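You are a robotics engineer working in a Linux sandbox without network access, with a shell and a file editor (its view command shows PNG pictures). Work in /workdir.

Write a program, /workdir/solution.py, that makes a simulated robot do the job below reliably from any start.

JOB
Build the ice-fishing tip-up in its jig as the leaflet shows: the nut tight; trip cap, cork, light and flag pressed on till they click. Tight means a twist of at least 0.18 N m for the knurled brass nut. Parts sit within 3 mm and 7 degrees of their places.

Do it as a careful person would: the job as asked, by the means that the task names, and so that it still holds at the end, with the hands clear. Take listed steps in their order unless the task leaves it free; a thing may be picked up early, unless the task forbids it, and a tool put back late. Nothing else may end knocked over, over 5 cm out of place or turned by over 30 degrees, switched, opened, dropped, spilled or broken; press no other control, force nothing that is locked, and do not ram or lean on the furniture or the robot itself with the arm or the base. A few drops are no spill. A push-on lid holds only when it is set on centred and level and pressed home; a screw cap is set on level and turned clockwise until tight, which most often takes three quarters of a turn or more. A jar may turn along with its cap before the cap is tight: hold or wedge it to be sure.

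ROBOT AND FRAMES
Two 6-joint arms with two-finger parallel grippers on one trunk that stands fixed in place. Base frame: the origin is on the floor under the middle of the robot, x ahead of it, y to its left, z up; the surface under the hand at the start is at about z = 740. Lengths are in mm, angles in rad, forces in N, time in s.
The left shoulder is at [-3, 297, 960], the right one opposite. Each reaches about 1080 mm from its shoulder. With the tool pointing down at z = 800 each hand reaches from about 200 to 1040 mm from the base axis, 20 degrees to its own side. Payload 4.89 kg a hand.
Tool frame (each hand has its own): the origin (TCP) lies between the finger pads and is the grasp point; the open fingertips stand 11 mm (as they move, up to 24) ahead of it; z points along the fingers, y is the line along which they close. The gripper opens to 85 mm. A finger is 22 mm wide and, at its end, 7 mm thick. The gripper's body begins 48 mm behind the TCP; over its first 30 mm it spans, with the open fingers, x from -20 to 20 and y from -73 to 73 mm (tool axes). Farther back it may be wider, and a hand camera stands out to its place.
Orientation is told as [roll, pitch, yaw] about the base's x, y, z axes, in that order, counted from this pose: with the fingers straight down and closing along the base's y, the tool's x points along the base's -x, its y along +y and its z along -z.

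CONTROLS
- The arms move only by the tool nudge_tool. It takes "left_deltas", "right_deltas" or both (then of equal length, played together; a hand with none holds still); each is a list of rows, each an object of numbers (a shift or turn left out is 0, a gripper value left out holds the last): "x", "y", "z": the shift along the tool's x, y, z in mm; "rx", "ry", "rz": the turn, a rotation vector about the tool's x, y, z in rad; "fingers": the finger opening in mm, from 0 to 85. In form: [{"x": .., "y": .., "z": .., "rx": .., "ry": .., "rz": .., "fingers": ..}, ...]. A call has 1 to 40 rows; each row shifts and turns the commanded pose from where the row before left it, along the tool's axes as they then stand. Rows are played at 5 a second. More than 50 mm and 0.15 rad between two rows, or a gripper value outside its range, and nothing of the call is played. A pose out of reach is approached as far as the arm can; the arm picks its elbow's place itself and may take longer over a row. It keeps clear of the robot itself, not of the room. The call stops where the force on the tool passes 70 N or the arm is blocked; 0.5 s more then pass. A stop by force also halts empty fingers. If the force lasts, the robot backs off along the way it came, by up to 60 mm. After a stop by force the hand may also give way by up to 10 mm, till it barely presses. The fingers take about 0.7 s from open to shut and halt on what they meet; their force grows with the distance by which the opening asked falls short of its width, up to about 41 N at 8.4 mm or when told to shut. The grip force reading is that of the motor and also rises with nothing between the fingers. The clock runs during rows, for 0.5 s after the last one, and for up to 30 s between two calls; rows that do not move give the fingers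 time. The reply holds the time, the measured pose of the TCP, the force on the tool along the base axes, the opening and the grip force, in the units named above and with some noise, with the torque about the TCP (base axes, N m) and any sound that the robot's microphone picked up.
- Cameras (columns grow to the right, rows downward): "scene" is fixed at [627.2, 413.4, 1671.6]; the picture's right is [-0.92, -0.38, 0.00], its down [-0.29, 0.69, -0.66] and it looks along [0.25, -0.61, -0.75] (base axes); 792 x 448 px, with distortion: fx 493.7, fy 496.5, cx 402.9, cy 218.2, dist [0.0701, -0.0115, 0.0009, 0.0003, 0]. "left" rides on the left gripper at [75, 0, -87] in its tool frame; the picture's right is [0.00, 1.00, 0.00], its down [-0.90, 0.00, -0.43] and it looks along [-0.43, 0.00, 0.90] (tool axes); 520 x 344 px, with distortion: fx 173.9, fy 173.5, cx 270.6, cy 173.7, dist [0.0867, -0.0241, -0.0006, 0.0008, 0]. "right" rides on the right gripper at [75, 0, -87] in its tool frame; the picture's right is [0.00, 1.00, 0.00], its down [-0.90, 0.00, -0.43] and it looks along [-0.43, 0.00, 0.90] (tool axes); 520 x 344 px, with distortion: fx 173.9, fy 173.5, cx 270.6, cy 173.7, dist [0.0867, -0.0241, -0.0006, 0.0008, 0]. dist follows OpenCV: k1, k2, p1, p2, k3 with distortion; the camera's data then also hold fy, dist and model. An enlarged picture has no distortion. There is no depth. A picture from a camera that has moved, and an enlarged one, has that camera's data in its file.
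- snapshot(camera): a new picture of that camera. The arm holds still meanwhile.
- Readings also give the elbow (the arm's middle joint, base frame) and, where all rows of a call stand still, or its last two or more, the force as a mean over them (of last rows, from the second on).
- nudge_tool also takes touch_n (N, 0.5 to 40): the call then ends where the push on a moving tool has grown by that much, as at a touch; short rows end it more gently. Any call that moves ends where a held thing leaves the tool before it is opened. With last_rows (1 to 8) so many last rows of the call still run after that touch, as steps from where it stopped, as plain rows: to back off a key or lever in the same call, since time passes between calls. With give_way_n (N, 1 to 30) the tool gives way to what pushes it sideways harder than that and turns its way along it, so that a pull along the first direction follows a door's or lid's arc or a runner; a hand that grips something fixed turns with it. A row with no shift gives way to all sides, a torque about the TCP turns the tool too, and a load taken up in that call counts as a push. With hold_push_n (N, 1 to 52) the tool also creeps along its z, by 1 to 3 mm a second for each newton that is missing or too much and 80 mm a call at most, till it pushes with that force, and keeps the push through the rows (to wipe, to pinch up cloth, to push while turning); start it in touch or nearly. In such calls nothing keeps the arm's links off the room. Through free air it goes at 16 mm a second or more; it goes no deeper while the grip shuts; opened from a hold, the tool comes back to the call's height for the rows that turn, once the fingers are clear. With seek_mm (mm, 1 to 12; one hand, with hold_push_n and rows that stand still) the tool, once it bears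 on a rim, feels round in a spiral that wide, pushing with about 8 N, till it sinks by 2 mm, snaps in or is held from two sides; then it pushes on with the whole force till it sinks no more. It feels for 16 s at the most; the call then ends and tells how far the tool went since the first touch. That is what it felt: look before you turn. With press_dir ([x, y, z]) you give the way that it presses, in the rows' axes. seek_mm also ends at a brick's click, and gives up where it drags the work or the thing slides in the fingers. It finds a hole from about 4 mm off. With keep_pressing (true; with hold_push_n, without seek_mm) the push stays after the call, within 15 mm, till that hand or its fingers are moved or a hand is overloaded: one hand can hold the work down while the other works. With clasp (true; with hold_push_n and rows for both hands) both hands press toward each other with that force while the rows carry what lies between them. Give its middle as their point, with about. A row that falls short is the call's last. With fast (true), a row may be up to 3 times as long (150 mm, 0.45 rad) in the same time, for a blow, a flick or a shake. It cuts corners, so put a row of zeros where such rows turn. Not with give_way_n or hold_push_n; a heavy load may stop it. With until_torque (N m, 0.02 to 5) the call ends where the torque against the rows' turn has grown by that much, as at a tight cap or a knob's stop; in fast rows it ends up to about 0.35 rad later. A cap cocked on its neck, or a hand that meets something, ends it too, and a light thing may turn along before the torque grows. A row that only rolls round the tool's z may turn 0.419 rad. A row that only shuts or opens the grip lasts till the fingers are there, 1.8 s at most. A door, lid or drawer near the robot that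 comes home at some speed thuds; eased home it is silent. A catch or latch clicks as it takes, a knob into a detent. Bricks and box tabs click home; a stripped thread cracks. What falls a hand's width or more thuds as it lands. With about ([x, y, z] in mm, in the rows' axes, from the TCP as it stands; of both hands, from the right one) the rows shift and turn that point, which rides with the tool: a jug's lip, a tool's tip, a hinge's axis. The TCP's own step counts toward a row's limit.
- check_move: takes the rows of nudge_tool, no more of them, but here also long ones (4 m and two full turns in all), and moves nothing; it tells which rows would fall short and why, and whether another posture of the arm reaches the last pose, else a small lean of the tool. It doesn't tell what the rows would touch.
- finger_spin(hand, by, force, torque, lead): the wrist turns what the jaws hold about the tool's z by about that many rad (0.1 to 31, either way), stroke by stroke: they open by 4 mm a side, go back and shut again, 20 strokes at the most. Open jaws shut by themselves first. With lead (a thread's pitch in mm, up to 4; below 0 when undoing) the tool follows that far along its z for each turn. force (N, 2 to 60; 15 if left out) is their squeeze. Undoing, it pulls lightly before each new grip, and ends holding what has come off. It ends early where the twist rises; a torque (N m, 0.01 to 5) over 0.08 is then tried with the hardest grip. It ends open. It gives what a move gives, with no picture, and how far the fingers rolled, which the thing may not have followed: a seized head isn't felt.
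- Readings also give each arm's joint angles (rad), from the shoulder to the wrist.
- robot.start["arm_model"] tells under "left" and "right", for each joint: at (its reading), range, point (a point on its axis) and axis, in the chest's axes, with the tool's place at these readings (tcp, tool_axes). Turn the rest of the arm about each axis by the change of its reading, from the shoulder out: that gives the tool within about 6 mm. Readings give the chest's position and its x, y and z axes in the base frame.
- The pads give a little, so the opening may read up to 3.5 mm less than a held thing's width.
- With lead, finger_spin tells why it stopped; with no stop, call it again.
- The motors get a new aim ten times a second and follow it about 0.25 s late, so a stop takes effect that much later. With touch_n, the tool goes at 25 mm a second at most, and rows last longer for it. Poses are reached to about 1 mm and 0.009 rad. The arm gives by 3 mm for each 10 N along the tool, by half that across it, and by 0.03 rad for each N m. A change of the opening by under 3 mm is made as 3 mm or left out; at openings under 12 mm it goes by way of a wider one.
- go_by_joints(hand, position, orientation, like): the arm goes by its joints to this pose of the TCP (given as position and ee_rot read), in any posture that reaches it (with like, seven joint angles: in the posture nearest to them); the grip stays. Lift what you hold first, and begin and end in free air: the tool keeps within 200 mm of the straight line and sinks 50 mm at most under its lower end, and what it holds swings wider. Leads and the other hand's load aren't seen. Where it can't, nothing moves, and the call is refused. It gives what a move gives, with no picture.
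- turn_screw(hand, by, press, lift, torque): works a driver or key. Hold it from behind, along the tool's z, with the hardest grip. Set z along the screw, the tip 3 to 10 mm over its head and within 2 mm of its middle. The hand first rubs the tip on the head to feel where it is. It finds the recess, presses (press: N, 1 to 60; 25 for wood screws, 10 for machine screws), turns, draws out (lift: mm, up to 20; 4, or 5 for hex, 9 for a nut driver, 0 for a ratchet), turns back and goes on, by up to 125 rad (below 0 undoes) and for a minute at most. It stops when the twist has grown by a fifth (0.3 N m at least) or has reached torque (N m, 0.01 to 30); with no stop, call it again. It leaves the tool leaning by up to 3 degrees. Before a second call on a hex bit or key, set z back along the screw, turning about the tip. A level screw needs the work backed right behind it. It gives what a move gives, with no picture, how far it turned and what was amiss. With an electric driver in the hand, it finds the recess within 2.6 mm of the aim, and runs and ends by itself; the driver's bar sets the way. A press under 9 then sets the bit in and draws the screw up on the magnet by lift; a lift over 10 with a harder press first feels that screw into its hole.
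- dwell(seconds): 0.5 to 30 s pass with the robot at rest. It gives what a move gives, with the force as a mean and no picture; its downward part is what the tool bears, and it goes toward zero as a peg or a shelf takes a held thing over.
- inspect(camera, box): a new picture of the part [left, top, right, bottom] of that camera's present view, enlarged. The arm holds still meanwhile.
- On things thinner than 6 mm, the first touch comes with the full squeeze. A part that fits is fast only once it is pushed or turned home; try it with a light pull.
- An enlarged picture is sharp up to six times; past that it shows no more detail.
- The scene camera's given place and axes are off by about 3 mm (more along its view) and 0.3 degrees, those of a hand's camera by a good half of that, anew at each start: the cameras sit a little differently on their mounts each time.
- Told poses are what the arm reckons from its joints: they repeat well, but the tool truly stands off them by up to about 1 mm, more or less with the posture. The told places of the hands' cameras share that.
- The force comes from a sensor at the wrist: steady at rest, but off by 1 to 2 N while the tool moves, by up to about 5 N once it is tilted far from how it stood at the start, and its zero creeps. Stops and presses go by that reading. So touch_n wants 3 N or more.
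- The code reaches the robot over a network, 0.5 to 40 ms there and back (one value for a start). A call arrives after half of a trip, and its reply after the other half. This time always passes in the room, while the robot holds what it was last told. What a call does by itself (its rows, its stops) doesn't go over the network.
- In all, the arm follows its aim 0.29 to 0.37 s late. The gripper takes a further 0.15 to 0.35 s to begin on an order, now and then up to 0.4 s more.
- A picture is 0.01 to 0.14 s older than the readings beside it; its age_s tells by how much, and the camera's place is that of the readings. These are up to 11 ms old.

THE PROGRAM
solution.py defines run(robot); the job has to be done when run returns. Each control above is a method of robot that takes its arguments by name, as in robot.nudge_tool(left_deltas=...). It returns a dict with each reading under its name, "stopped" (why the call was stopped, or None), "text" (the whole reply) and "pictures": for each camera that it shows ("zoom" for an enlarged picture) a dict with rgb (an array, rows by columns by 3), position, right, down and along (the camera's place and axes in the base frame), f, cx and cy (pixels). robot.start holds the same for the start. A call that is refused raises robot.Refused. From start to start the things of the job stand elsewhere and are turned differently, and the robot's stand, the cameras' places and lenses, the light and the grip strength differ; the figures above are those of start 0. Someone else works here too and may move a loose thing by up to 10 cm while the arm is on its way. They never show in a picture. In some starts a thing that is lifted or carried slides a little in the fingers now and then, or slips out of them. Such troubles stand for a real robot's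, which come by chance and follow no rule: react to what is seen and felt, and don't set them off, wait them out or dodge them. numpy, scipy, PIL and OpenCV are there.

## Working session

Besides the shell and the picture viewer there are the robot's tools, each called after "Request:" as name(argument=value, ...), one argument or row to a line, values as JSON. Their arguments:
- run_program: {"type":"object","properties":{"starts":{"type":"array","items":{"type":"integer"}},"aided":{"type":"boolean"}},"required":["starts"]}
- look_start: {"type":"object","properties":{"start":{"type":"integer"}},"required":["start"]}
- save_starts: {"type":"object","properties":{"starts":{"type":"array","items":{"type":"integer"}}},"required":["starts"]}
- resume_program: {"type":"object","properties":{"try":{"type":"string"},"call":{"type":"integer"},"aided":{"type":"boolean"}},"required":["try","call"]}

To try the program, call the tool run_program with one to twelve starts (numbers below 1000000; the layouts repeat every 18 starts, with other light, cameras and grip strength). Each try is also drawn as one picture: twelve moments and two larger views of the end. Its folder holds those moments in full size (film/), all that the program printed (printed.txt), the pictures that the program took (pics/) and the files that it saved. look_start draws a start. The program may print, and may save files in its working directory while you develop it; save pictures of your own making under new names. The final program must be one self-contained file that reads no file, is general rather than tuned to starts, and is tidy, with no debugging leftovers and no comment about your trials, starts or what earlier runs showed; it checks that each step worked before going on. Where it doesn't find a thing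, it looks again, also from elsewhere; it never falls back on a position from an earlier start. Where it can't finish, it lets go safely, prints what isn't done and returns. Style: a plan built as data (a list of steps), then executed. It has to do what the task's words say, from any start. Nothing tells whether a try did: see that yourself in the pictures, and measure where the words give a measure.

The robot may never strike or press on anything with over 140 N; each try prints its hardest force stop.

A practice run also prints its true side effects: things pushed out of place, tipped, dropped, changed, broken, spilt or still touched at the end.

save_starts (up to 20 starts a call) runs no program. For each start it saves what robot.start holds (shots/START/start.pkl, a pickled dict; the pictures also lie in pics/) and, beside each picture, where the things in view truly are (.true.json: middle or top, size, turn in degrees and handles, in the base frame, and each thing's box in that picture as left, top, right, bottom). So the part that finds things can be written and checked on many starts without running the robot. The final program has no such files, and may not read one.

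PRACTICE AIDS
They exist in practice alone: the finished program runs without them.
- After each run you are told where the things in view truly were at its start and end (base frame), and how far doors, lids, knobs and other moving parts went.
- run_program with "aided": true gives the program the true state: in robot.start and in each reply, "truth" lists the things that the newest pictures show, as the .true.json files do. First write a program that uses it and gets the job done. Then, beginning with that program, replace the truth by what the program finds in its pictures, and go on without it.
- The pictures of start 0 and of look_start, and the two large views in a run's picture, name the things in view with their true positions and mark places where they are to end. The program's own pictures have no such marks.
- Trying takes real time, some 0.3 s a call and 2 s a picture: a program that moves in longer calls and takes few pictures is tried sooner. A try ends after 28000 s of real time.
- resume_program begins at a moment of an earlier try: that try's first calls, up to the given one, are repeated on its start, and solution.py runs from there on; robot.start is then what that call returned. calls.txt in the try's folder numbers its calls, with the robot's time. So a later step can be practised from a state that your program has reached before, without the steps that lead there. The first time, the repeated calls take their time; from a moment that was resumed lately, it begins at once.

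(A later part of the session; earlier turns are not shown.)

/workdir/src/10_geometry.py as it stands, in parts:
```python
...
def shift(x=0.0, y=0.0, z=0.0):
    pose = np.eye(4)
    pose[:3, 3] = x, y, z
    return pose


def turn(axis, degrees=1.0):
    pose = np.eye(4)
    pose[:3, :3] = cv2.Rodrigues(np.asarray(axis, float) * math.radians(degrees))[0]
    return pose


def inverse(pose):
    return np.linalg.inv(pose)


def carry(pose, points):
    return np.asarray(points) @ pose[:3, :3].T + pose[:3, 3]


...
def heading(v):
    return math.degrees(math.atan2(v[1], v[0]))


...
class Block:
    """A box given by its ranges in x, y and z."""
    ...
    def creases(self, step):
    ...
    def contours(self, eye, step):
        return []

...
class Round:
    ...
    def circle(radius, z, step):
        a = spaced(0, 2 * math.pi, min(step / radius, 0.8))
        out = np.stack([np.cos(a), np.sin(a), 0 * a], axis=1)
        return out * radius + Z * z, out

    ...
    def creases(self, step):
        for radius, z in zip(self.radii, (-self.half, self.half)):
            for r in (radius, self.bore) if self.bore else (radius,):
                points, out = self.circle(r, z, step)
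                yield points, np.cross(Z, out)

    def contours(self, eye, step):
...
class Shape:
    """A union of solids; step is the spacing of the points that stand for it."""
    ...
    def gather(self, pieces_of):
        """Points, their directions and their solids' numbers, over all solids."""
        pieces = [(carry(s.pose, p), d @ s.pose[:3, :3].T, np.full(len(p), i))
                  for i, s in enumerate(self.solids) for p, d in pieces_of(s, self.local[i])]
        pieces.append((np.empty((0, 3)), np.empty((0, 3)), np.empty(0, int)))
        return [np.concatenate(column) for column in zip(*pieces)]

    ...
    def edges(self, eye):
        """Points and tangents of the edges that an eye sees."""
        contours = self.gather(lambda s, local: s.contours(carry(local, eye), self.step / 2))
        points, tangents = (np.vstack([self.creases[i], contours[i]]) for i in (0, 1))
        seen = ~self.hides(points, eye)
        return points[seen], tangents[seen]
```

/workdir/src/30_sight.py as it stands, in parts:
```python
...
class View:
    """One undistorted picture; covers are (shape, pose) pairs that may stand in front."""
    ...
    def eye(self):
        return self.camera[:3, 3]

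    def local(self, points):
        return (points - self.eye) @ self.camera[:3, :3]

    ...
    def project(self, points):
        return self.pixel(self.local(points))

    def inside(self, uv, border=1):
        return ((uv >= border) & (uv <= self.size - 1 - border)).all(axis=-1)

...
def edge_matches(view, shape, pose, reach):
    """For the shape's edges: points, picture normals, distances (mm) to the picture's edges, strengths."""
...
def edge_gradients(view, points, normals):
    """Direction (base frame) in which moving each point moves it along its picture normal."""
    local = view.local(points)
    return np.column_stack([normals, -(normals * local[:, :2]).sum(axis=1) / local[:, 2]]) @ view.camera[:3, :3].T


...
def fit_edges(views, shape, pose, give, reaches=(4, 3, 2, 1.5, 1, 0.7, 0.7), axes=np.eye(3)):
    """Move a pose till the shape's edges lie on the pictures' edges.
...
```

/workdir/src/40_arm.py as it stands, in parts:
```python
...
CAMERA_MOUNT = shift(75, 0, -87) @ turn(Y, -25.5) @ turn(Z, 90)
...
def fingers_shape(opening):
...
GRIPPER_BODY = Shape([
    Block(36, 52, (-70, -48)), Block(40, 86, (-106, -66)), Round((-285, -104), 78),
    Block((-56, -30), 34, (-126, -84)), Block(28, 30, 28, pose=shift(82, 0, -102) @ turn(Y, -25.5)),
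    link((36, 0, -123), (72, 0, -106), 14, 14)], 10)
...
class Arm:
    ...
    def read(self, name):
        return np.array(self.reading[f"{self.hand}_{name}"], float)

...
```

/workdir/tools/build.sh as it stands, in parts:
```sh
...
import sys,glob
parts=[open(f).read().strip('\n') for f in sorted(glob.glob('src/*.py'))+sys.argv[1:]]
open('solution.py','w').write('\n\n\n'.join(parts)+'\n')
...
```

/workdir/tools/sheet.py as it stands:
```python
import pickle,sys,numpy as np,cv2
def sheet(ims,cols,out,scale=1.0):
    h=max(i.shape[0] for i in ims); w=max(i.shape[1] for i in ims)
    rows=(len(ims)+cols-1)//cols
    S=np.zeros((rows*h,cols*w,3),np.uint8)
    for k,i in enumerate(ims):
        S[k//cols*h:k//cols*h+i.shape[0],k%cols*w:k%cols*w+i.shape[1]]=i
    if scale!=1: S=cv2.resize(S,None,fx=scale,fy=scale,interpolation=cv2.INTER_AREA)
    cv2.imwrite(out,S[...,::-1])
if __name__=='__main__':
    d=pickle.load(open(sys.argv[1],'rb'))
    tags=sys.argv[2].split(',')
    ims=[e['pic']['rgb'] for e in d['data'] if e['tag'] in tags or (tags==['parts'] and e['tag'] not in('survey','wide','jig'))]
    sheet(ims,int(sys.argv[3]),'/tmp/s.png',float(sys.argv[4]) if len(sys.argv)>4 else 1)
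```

View /tmp/s.png

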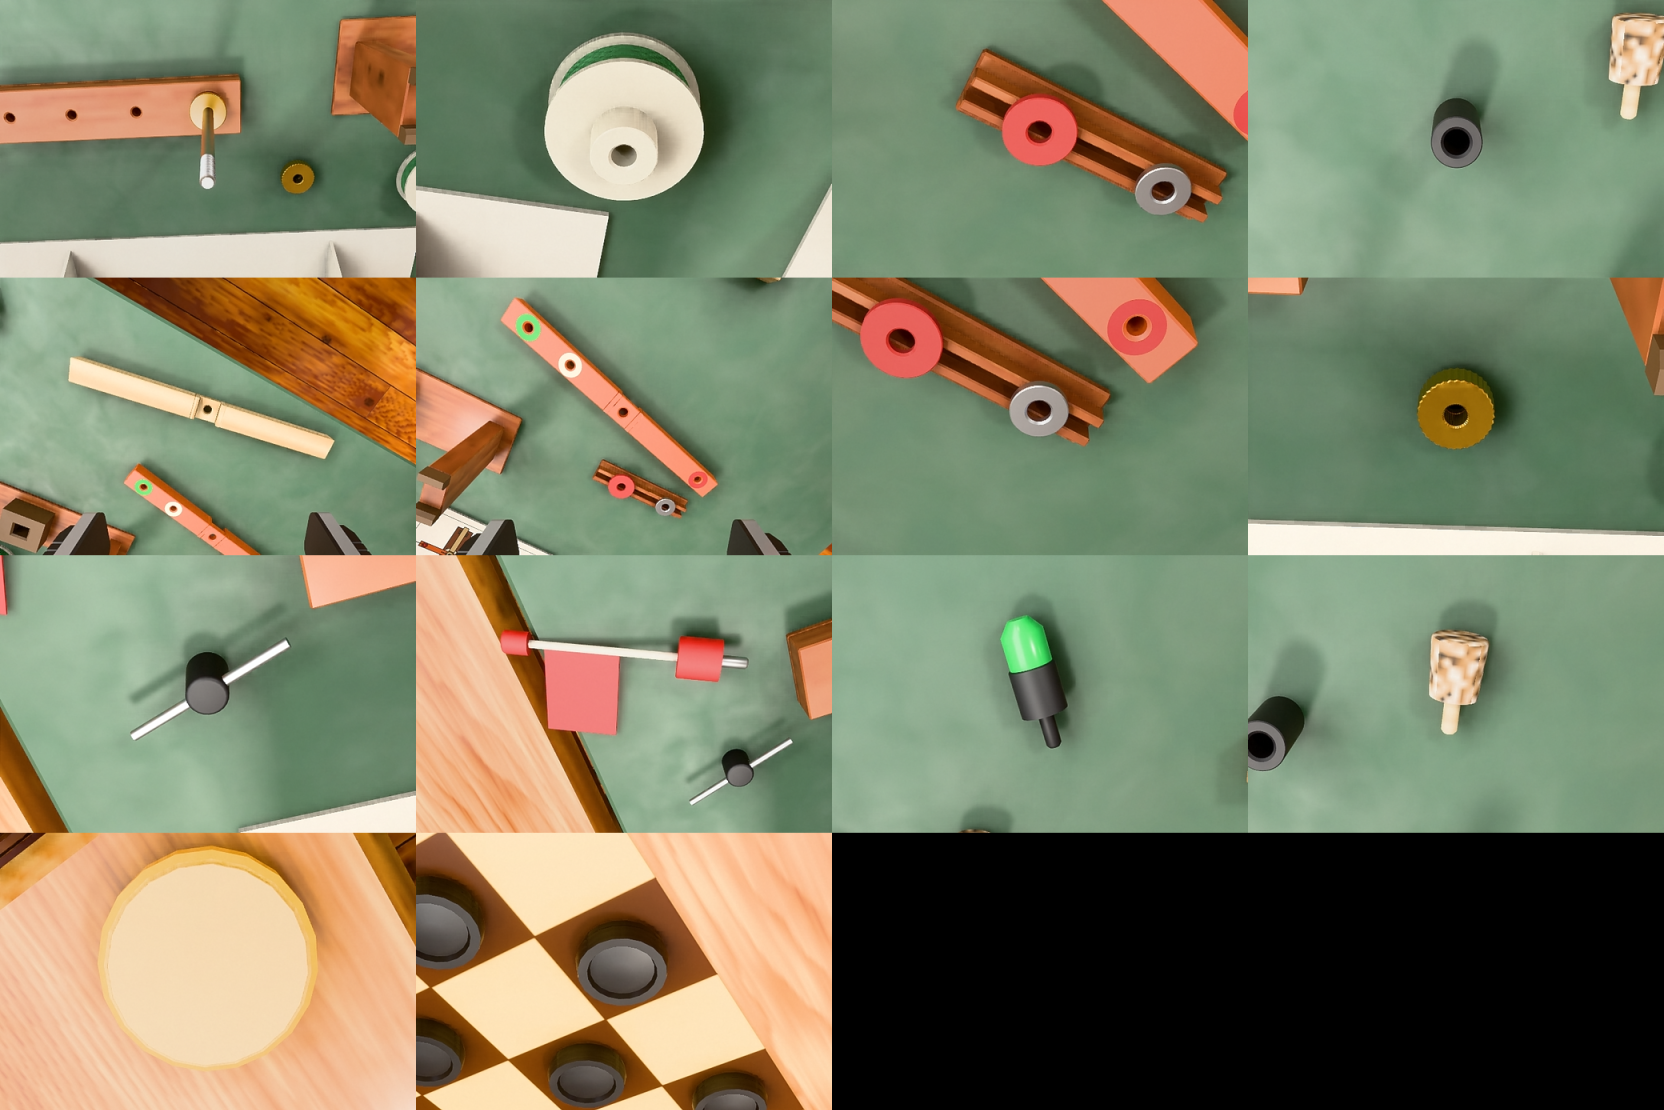

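View /workdir/pics/leaf.png

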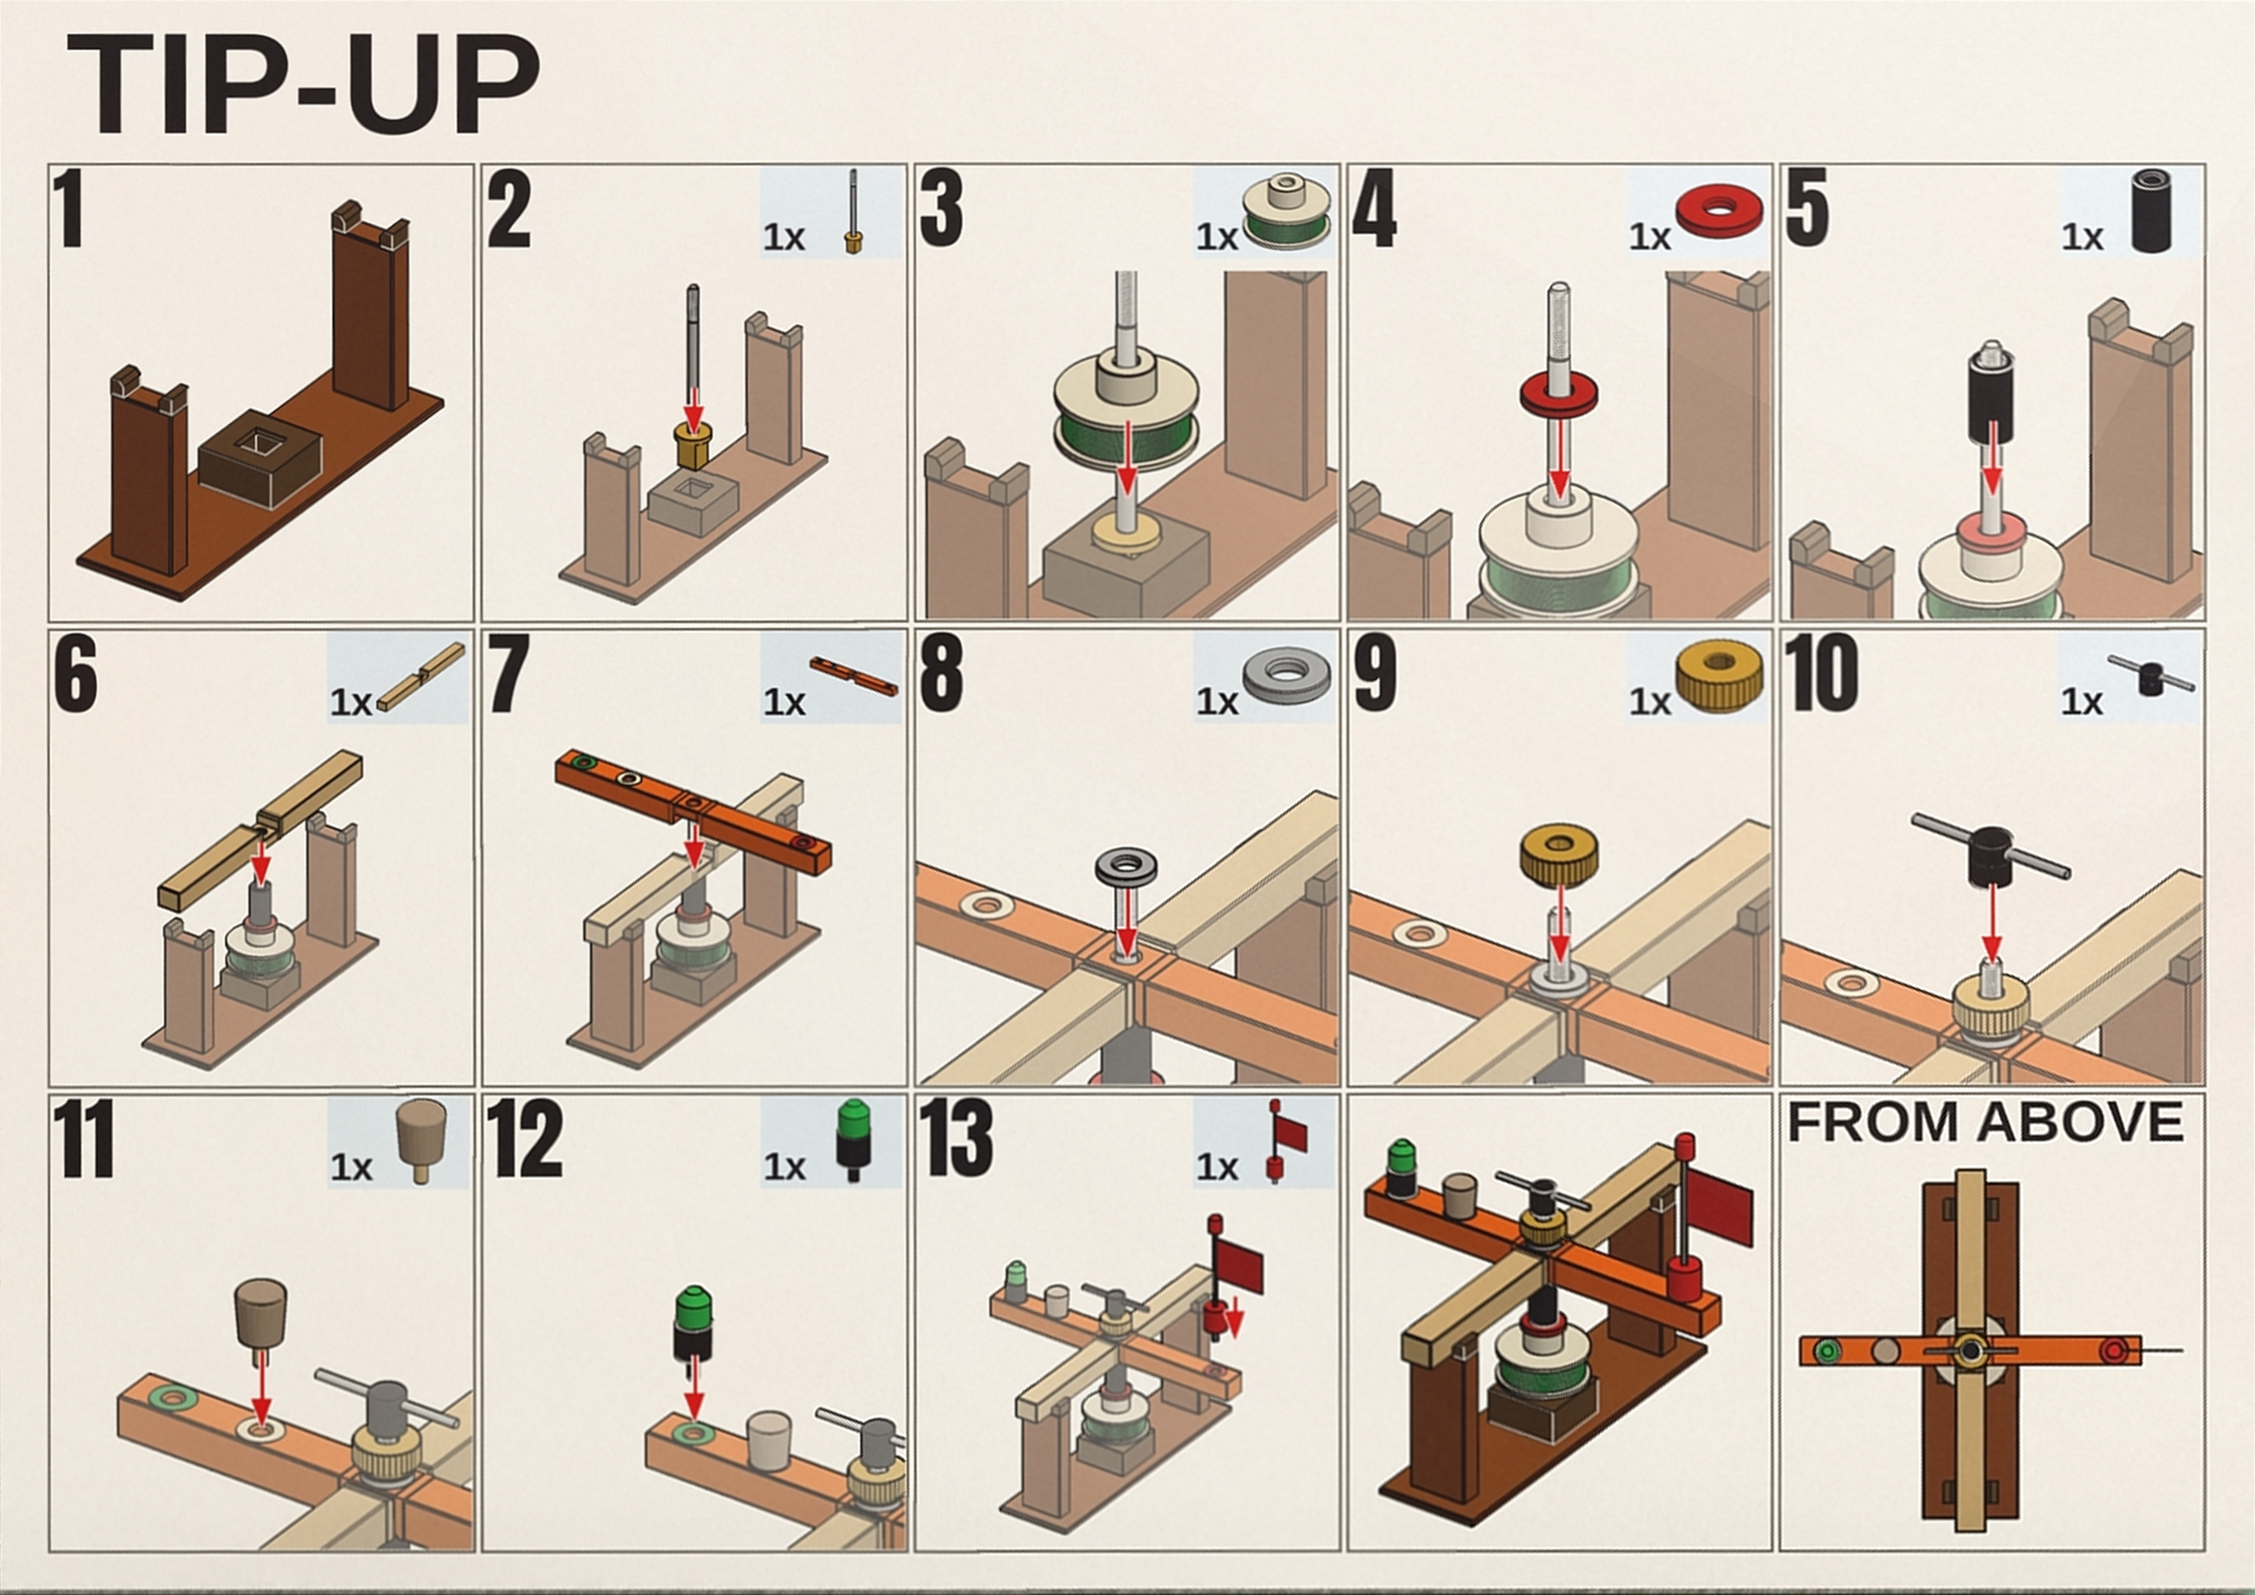

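View /workdir/start0/pics/000_scene.png

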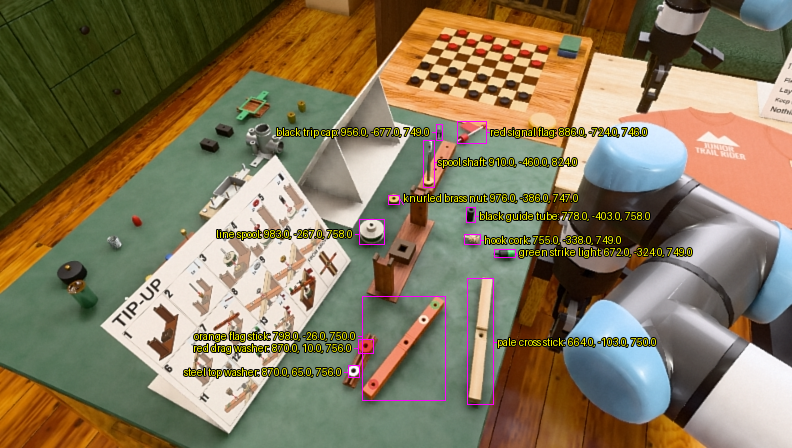

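```bash
cd /workdir && cat tools/dims2.py | head -80; cat tools/dims.py; ls runs/008_start36
```

```text
import sys; sys.path.insert(0,'tools')
from dims import *
M=pickle.load(open('exp/M.pkl','rb')); out=[]
def go(name,build,d,P,idx,show=(0,),**k):
    print(name,end=' '); d,P,_,ims=solve(build,d,P,idx,M,**k); out.extend(ims[i] for i in show)
r=(2,2,1.5,1.5,1,1,.7,.7,.5,.5)
up=(2,2,.05,.02,.02,.01)
go('shaft',lambda d:Shape([Round((d['c0'],d['c1']),d['cd']),Round((d['c1'],d['th']),d['rd']),Round((d['th'],d['top']-1),d['rd']),Round((d['top']-1,d['top']),(d['rd'],d['rd']-2))],3),dict(c0=24,c1=28,cd=28,rd=8,th=129,top=159),shift(910,-460,745),[30,31,34,35,38,39,37],show=(4,5),give=up,reaches=(4,3)+r)
go('holder',lambda d:Shape([Block(d['L'],d['W'],(0,d['H']))]+[Round((d['H']-.1,d['H']),d['hd'],pose=shift(d[k])) for k in 'abc'],5),dict(L=190,W=44,H=22,hd=8,a=-70,b=-23,c=23),shift(910,-530,740)@turn(Z,90),[29,32,33,36,37,40],show=(1,),reaches=(6,5,4,3)+r)
go('rack',lambda d:Shape([Block(d['L'],d['W'],(0,d['H'])),Block(d['L'],(d['i'],d['o']),(d['H'],14)),Block(d['L'],(-d['i'],-d['o']),(d['H'],14))],4),dict(L=105,W=26,H=4,i=3.5,o=7),shift(870,37,740)@turn(Z,90),[69,43,44,55,56],reaches=(3,3)+r)
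go('spool',lambda d:Shape([Round((0,d['f']),d['D']),Round((d['f'],d['a']),d['l']),Round((d['a'],d['b']),d['D']),Round((d['b'],d['H']),d['hub'],bore=d['bore'])],4),dict(f=3,D=58,a=20,b=23,l=52,H=36,hub=24,bore=9),shift(983,-267,740),[41,42],show=(1,),give=up,reaches=r)
go('red',lambda d:Shape([Round((0,d['H']),d['D'],bore=d['bore'])],3),dict(H=4,D=28,bore=9),shift(870,10,754),[43,44],give=up,reaches=r)
go('steel',lambda d:Shape([Round((0,d['H']),d['D'],bore=d['bore'])],3),dict(H=4,D=22,bore=9),shift(870,65,754),[55,56],give=up,reaches=r)
go('tube',lambda d:Shape([Round((0,d['H']),d['D'],bore=d['bore'])],3),dict(H=36,D=18,bore=9),shift(778,-403,740),[45,46],give=up,reaches=r)
go('nut',lambda d:Shape([Round((d['a'],d['H']),d['D'],bore=d['bore'])],3),dict(a=3,H=14,D=28,bore=9),shift(976,-386,740),[57,58,38],give=up,reaches=r)
go('cap',lambda d:Shape([Round((0,d['H']),d['D']),Round((-d['L']/2,d['L']/2),d['b'],pose=shift(z=d['z'])@turn(Y,90))],3),dict(H=18,D=16,L=68,b=3.5,z=14),shift(956,-677,740)@turn(Z,109),[59,60],reaches=r)
def lying(c,az,tilt,L,roll=0): return shift(*c)@turn(Z,az)@turn(Y,tilt)@turn(Z,roll)@shift(z=-L/2)
free=(2,2,.5,3,3,3)
def azof(n):
    t=[t for t in D[0]['truth'] if t['name']==n]; return t
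go('light',lambda d:Shape([Round((0,d['p']),d['pd']),Round((d['p'],d['a']),d['D']),Round((d['a'],d['b']),d['G']),Round((d['b'],49),(d['G'],d['t']))],3),dict(p=12,pd=6,a=30,D=18,G=17,b=43,t=8),lying((672,-324,749),-155,91,49),[65,66,3],show=(0,1),give=free,reaches=(3,3)+r)
go('cork',lambda d:Shape([Round((0,d['p']),d['pd']),Round((d['p'],36),(d['D0'],d['D1']))],3),dict(p=12,pd=6,D0=18,D1=21),lying((755,-338,749),180,86,36),[67,68,3],show=(0,1),give=free,reaches=(3,3)+r)
go('flag',lambda d:Shape([Round((0,d['p']),d['pd']),Round((d['p'],d['a']),d['D']),Round((d['a'],d['b']),d['m']),Round((d['b'],d['L']),d['t']),Block((2,d['c']),1,(d['c0'],d['c1']))],3),dict(p=12,pd=6,a=36,D=21,m=5,b=113,t=13,L=128,c=50,c0=70,c1=109),shift(892,-657,750)@turn(Z,-113)@turn(Y,92)@turn(Z,80),[61,62,63,64,2],show=(0,2),give=(3,3,.5,3,3,3),reaches=(6,5,4,3,3)+r)
go('pale',lambda d:Shape([Block((d['n'],d['L']/2),d['W'],(0,d['H'])),Block((-d['n'],-d['L']/2),d['W'],(0,d['H'])),Block(2*d['n'],d['W'],(0,d['h'])),Round((d['h']-.1,d['h']),d['b'])],4),dict(n=12,L=270,W=22,H=20,h=10,b=10),shift(664,-103,740)@turn(Z,100),[47,48,49,50],show=(1,),reaches=r)
go('orange',lambda d:Shape([Block((d['n'],d['L']/2),d['W'],(0,d['H'])),Block((-d['n'],-d['L']/2),d['W'],(0,d['H'])),Block(2*d['n'],d['W'],(d['h'],d['H'])),Round((d['H']-.1,d['H']),d['b'])]+[Round((d['H']-.1,d['H']),d['R'],bore=d['pb'],pose=shift(d[k])) for k in 'gwr'],4),dict(n=12,L=250,W=22,H=20,h=10,b=10,R=19,pb=7,g=-105,w=-62,r=105),shift(798,-26,740)@turn(Z,76),[51,52,53,54,69,56,15],show=(4,),reaches=r)
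sheet(out,'pics/b.png',5,.68)
import sys,pickle
exec(open('src/10_geometry.py').read()); exec(open('src/30_sight.py').read())
np.set_printoptions(precision=2,suppress=True,linewidth=160)
D=pickle.load(open('runs/007_start18/data.pkl','rb'))
def cam(p):
    T=np.eye(4); T[:3,:3]=Rotation.from_matrix(np.array([p['right'],p['down'],p['along']]).T).as_matrix(); T[:3,3]=p['position']; return T
def mk(i,M=np.eye(4)): return View(D[i]['pic'],cam(D[i]['pic'])@M)
def draw(v,S,P,im=None,col=(0,255,255)):
    im=v.rgb[...,::-1].copy() if im is None else im
    p,_=S.edges(carry(inverse(P),v.eye)); 
    for u in v.project(carry(P,p)):
        if v.inside(u): cv2.circle(im,tuple(int(round(a*4)) for a in u),3,col,-1,cv2.LINE_AA,2)
    return im
def jig(d):
    s=[Block(d['L'],d['W'],(0,d['pl'])),Block(d['sw'],d['sw'],(d['pl'],d['sh'])),Block(d['ho'],d['ho'],(d['sh']-.1,d['sh']))]
    for k in (-1,1):
        x=(k*d['px']-d['pt']/2,k*d['px']+d['pt']/2)
        s.append(Block(x,d['pw'],(d['pl'],d['ph'])))
        for j in (-1,1): s+= [Block(x,(j*d['li'],j*d['pw']/2),(d['ph'],d['lh']-3)),Block(x,(j*(d['li']+3),j*d['pw']/2),(d['lh']-.1,d['lh']))]
    return Shape(s,6)
def solve(build,d,P,idx,M,fixed=(),freeM=False,give=(5,5,.05,.02,.02,3),reaches=(8,6,5,4,3,2,2,1.5,1,1,.7,.7,.5,.5)):
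    keys=[k for k in d if k not in fixed]; d=dict(d)
    for reach in reaches:
        S=build(d); S2={k:build({**d,k:d[k]+1e-3}) for k in keys}
        A=[];b=[];w=[]
        mid=carry(P,S.middle)
        for i in idx:
            v=mk(i,M); m=edge_matches(v,S,P,reach)
            if not m: continue
            pts,n,gap,st,span=m; g=edge_gradients(v,pts,n)
            eye=carry(inverse(P),v.eye)
            def allp(S): return np.vstack([S.creases[0],S.gather(lambda s,l:s.contours(carry(l,eye),S.step/2))[0]])
            from scipy.spatial import cKDTree
            a0=allp(S); j=cKDTree(a0).query(carry(inverse(P),pts))[1]
            cols=[]
            for k in keys:
                a1=allp(S2[k])
                if len(a1)!=len(a0): a1=allp(build({**d,k:d[k]-1e-3})); a1=2*a0-a1
                cols.append((((a1-a0)[j]/1e-3)@P[:3,:3].T*g).sum(1))
            gc=g@v.camera[:3,:3]; lc=v.local(pts)
            A.append(np.column_stack([g,np.cross(pts-mid,g),-gc,-np.cross(lc,gc)]+cols)); b.append(gap); w.append(st)
        A=np.vstack(A);b=np.concatenate(b);w=np.concatenate(w)
        sg=np.r_[give[:3],np.radians(give[3:]),[2]*3 if freeM else [1e-4]*3,[.005]*3 if freeM else [1e-6]*3,[1.5]*len(keys)]
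        x=np.zeros(A.shape[1])
        for t in (1,.6,.4,.3):
            ww=w/(1+((b-A@x)/(t*reach))**2)**2
            x=np.linalg.solve(A.T@(A*ww[:,None])+np.diag(1/sg**2),A.T@(b*ww))
        P=twisted(P,mid,x[:6]); M=M@shift(*x[6:9])@turn(np.degrees(x[9:12]))
        for k,e in zip(keys,x[12:]): d[k]+=e
    print({k:round(float(v),1) for k,v in d.items()},'pos',P[:3,3],'rot',np.degrees(turn_of(P)),'rms %.2f'%np.sqrt((ww*(b-A@x)**2).sum()/ww.sum()))
    return d,P,M,[draw(mk(i,M),build(d),P) for i in idx]
def sheet(ims,name,cols=4,sc=.8):
    ims=[cv2.resize(cv2.copyMakeBorder(i,0,max(0,347-i.shape[0]),0,max(0,520-i.shape[1]),0)[:347,:520],None,fx=sc,fy=sc,interpolation=cv2.INTER_AREA) for i in ims]
    while len(ims)%cols: ims.append(ims[0]*0)
    cv2.imwrite(name,np.vstack([np.hstack(ims[i:i+cols]) for i in range(0,len(ims),cols)]))
if __name__=='__main__':
    d=dict(L=250,W=70,pl=5,sw=50,sh=29,ho=22,px=105,pt=16,pw=42,ph=109,li=12,lh=120)
    d,P,M,ims=solve(jig,d,shift(890,-230,740)@turn(Z,90),[9,13,17,21,25,4,6],np.eye(4),reaches=(6,5,4,3,3,2,2))
    d,P,M,ims=solve(jig,d,P,list(range(9,29)),M,freeM=True,reaches=(3,3,2,2,1.5,1,1,.7,.7,.5,.5))
    print(M[:3,3],np.degrees(turn_of(M)))
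    pickle.dump(M,open('exp/M.pkl','wb'))
    sheet([ims[i] for i in (0,1,2,4,5,6,16,18)],'pics/a.png')
calls.txt
data.pkl
film
film.png
pics
printed.txt
solution.py
```

```bash
cd /workdir && python - <<'E'
import pickle,glob,sys
sys.path.insert(0,'tools')
from sheet import sheet
ims=[]
for f in sorted(glob.glob('runs/00[89]_start*/data.pkl')):
    d=pickle.load(open(f,'rb'))
    s=[e for e in d['data'] if e['tag']=='survey']
    ims.append(s[5]['pic']['rgb'])
sheet(ims,4,'/tmp/s.png',.8)
E
```

```text
(no output)
```

View /tmp/s.png

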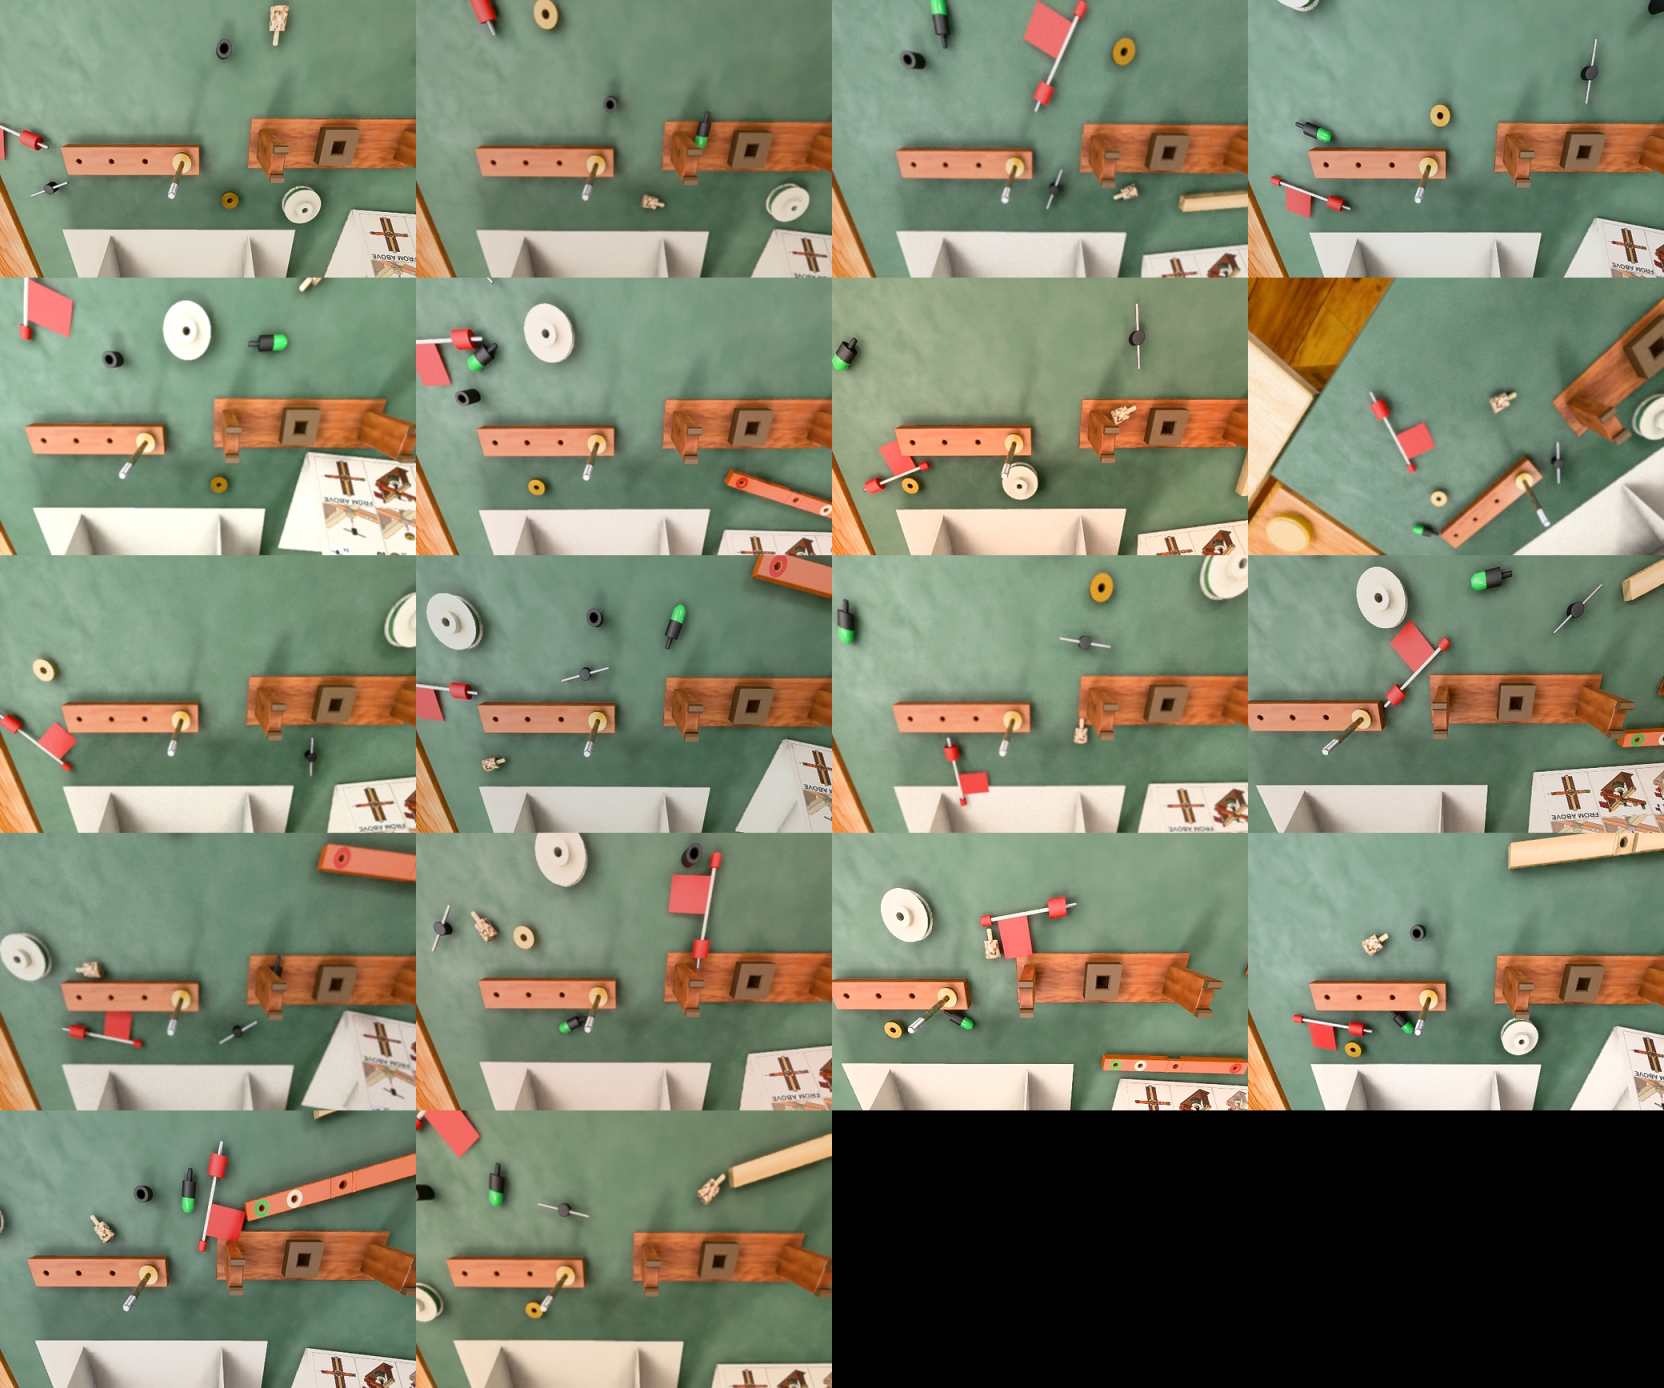

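```bash
cd /workdir && cat > tools/lib.py <<'E'
import sys,pickle,glob,time,os
os.chdir('/workdir'); sys.path.insert(0,'tools')
for _f in sorted(glob.glob('src/*.py')): exec(compile(open(_f).read(),_f,'exec'))
np.set_printoptions(precision=2,suppress=True,linewidth=160)
from sheet import sheet
def load(k):
    return pickle.load(open(glob.glob(f'runs/00[89]_start{36+k}/data.pkl')[0],'rb'))
def mkview(e,mount=None):
    v=View(e['pic'],e['tool']@(CAMERA_MOUNT if mount is None else mount),[(fingers_shape(round(e['w'])),e['tool']),(GRIPPER_BODY,e['tool'])]); v.tool=e['tool']; return v
def draw(v,S,P,im=None,col=(255,255,0),r=3):
    im=v.rgb.copy() if im is None else im
    p,_=S.edges(carry(inverse(P),v.eye)); p=carry(P,p); p=p[v.local(p)[:,2]>10]
    for u in v.project(p):
        if v.inside(u): cv2.circle(im,tuple(int(round(a*4)) for a in u),r,col,-1,cv2.LINE_AA,2)
    return im
E
cat > tools/stand.py <<'E'
exec(open('/workdir/tools/lib.py').read())
from scipy.spatial import cKDTree
def solve(build,d,items,fixed=(),reaches=(12,10,8,6,5,4,3,2,2,1.5),give=(5,5,.05,.02,.02,3)):
    keys=[k for k in d if k not in fixed]; d=dict(d); items=[list(i) for i in items]
    for reach in reaches:
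        S=build(d); S2={k:build({**d,k:d[k]+1e-3}) for k in keys}
        A=[];b=[];w=[]
        for it in items:
            views,P=it; P=it[1]=fit_edges(views,S,P,np.array(give),(reach,))
            for v in views:
                m=edge_matches(v,S,P,reach)
                if not m: continue
                pts,n,gap,st,span=m; g=edge_gradients(v,pts,n); eye=carry(inverse(P),v.eye)
                def allp(S): return np.vstack([S.creases[0],S.gather(lambda s,l:s.contours(carry(l,eye),S.step/2))[0]])
                a0=allp(S); j=cKDTree(a0).query(carry(inverse(P),pts))[1]; cols=[]
                for k in keys:
                    a1=allp(S2[k])
                    if len(a1)!=len(a0): a1=allp(build({**d,k:d[k]-1e-3})); a1=2*a0-a1
                    cols.append((((a1-a0)[j]/1e-3)@P[:3,:3].T*g).sum(1))
                A.append(np.column_stack(cols)); b.append(gap); w.append(st)
        A=np.vstack(A);b=np.concatenate(b);w=np.concatenate(w); x=np.zeros(A.shape[1])
        for t in (1,.6,.4,.3):
            ww=w/(1+((b-A@x)/(t*reach))**2)**2
            x=np.linalg.solve(A.T@(A*ww[:,None])+np.eye(len(keys))/9,A.T@(b*ww))
        for k,e in zip(keys,x): d[k]+=e
    print({k:round(float(v),1) for k,v in d.items()})
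    return d,items
if __name__=='__main__':
    def stand(d):
        L=math.hypot(d['top']-d['foot'],d['H']); a=math.degrees(math.atan2(d['top']-d['foot'],d['H']))
        return Shape([Block(d['W'],(d['front'],d['back']),(0,d['t'])),Block(d['W'],3,(0,L),pose=shift(0,d['foot'])@turn(X,-a))],25)
    items=[]
    for k in (0,3,7,9,14):
        D=load(k); views=[mkview(e) for e in D['data'] if e['tag'] in('survey','wide','jig')]
        for n in('tip-up leaflet','carburetor leaflet'):
            t=D['truth'][n]; items.append((views,shift(*t['centre'][:2],740)@turn(Z,t['yaw'])))
    d,out=solve(stand,dict(W=420,front=-96,back=96,t=3,foot=-95,top=55,H=264),items)
    for (v,P),(v,Q) in zip(items,out): print(P[:3,3],Q[:3,3]-P[:3,3],heading(Q[:3,0])-heading(P[:3,0]))
    S=stand(d); ims=[]
    for i in (0,4):
        views=out[i][0]
        for j in (6,8,10,11): ims.append(draw(views[j],S,out[i+1][1],draw(views[j],S,out[i][1],col=(255,0,255)),col=(0,0,255)))
    sheet(ims,3,'/tmp/s.png')
E
python tools/stand.py
```

```text
{'W': 420.9, 'front': -95.8, 'back': 95.9, 't': 0.7, 'foot': -94.7, 'top': 53.8, 'H': 267.3}
[1107.   27.  740.] [-0.16 -1.33  0.07] 0.49484463079224383
[1131. -475.  740.] [-1.41  0.25  0.03] -0.10245268905659088
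[1138.   12.  740.] [ 3.66 -0.77  0.09] 0.11357062281958008
[1131. -475.  740.] [ 2.25 -1.45  0.04] 0.10608528545324702
[756. 157. 740.] [-2.18  3.6   0.1 ] 0.33934358650077456
[1136. -173.  740.] [-0.25  4.87  0.05] -0.16484730327871944
[1079.   28.  740.] [3.19 0.2  0.12] -0.29749932221517383
[1131. -475.  740.] [2.45 0.17 0.05] 0.03127439947824939
[1174.  -72.  740.] [2.11 5.1  0.03] 0.27291912248148265
[1131. -575.  740.] [1.56 3.66 0.04] 0.15803609925890783
```

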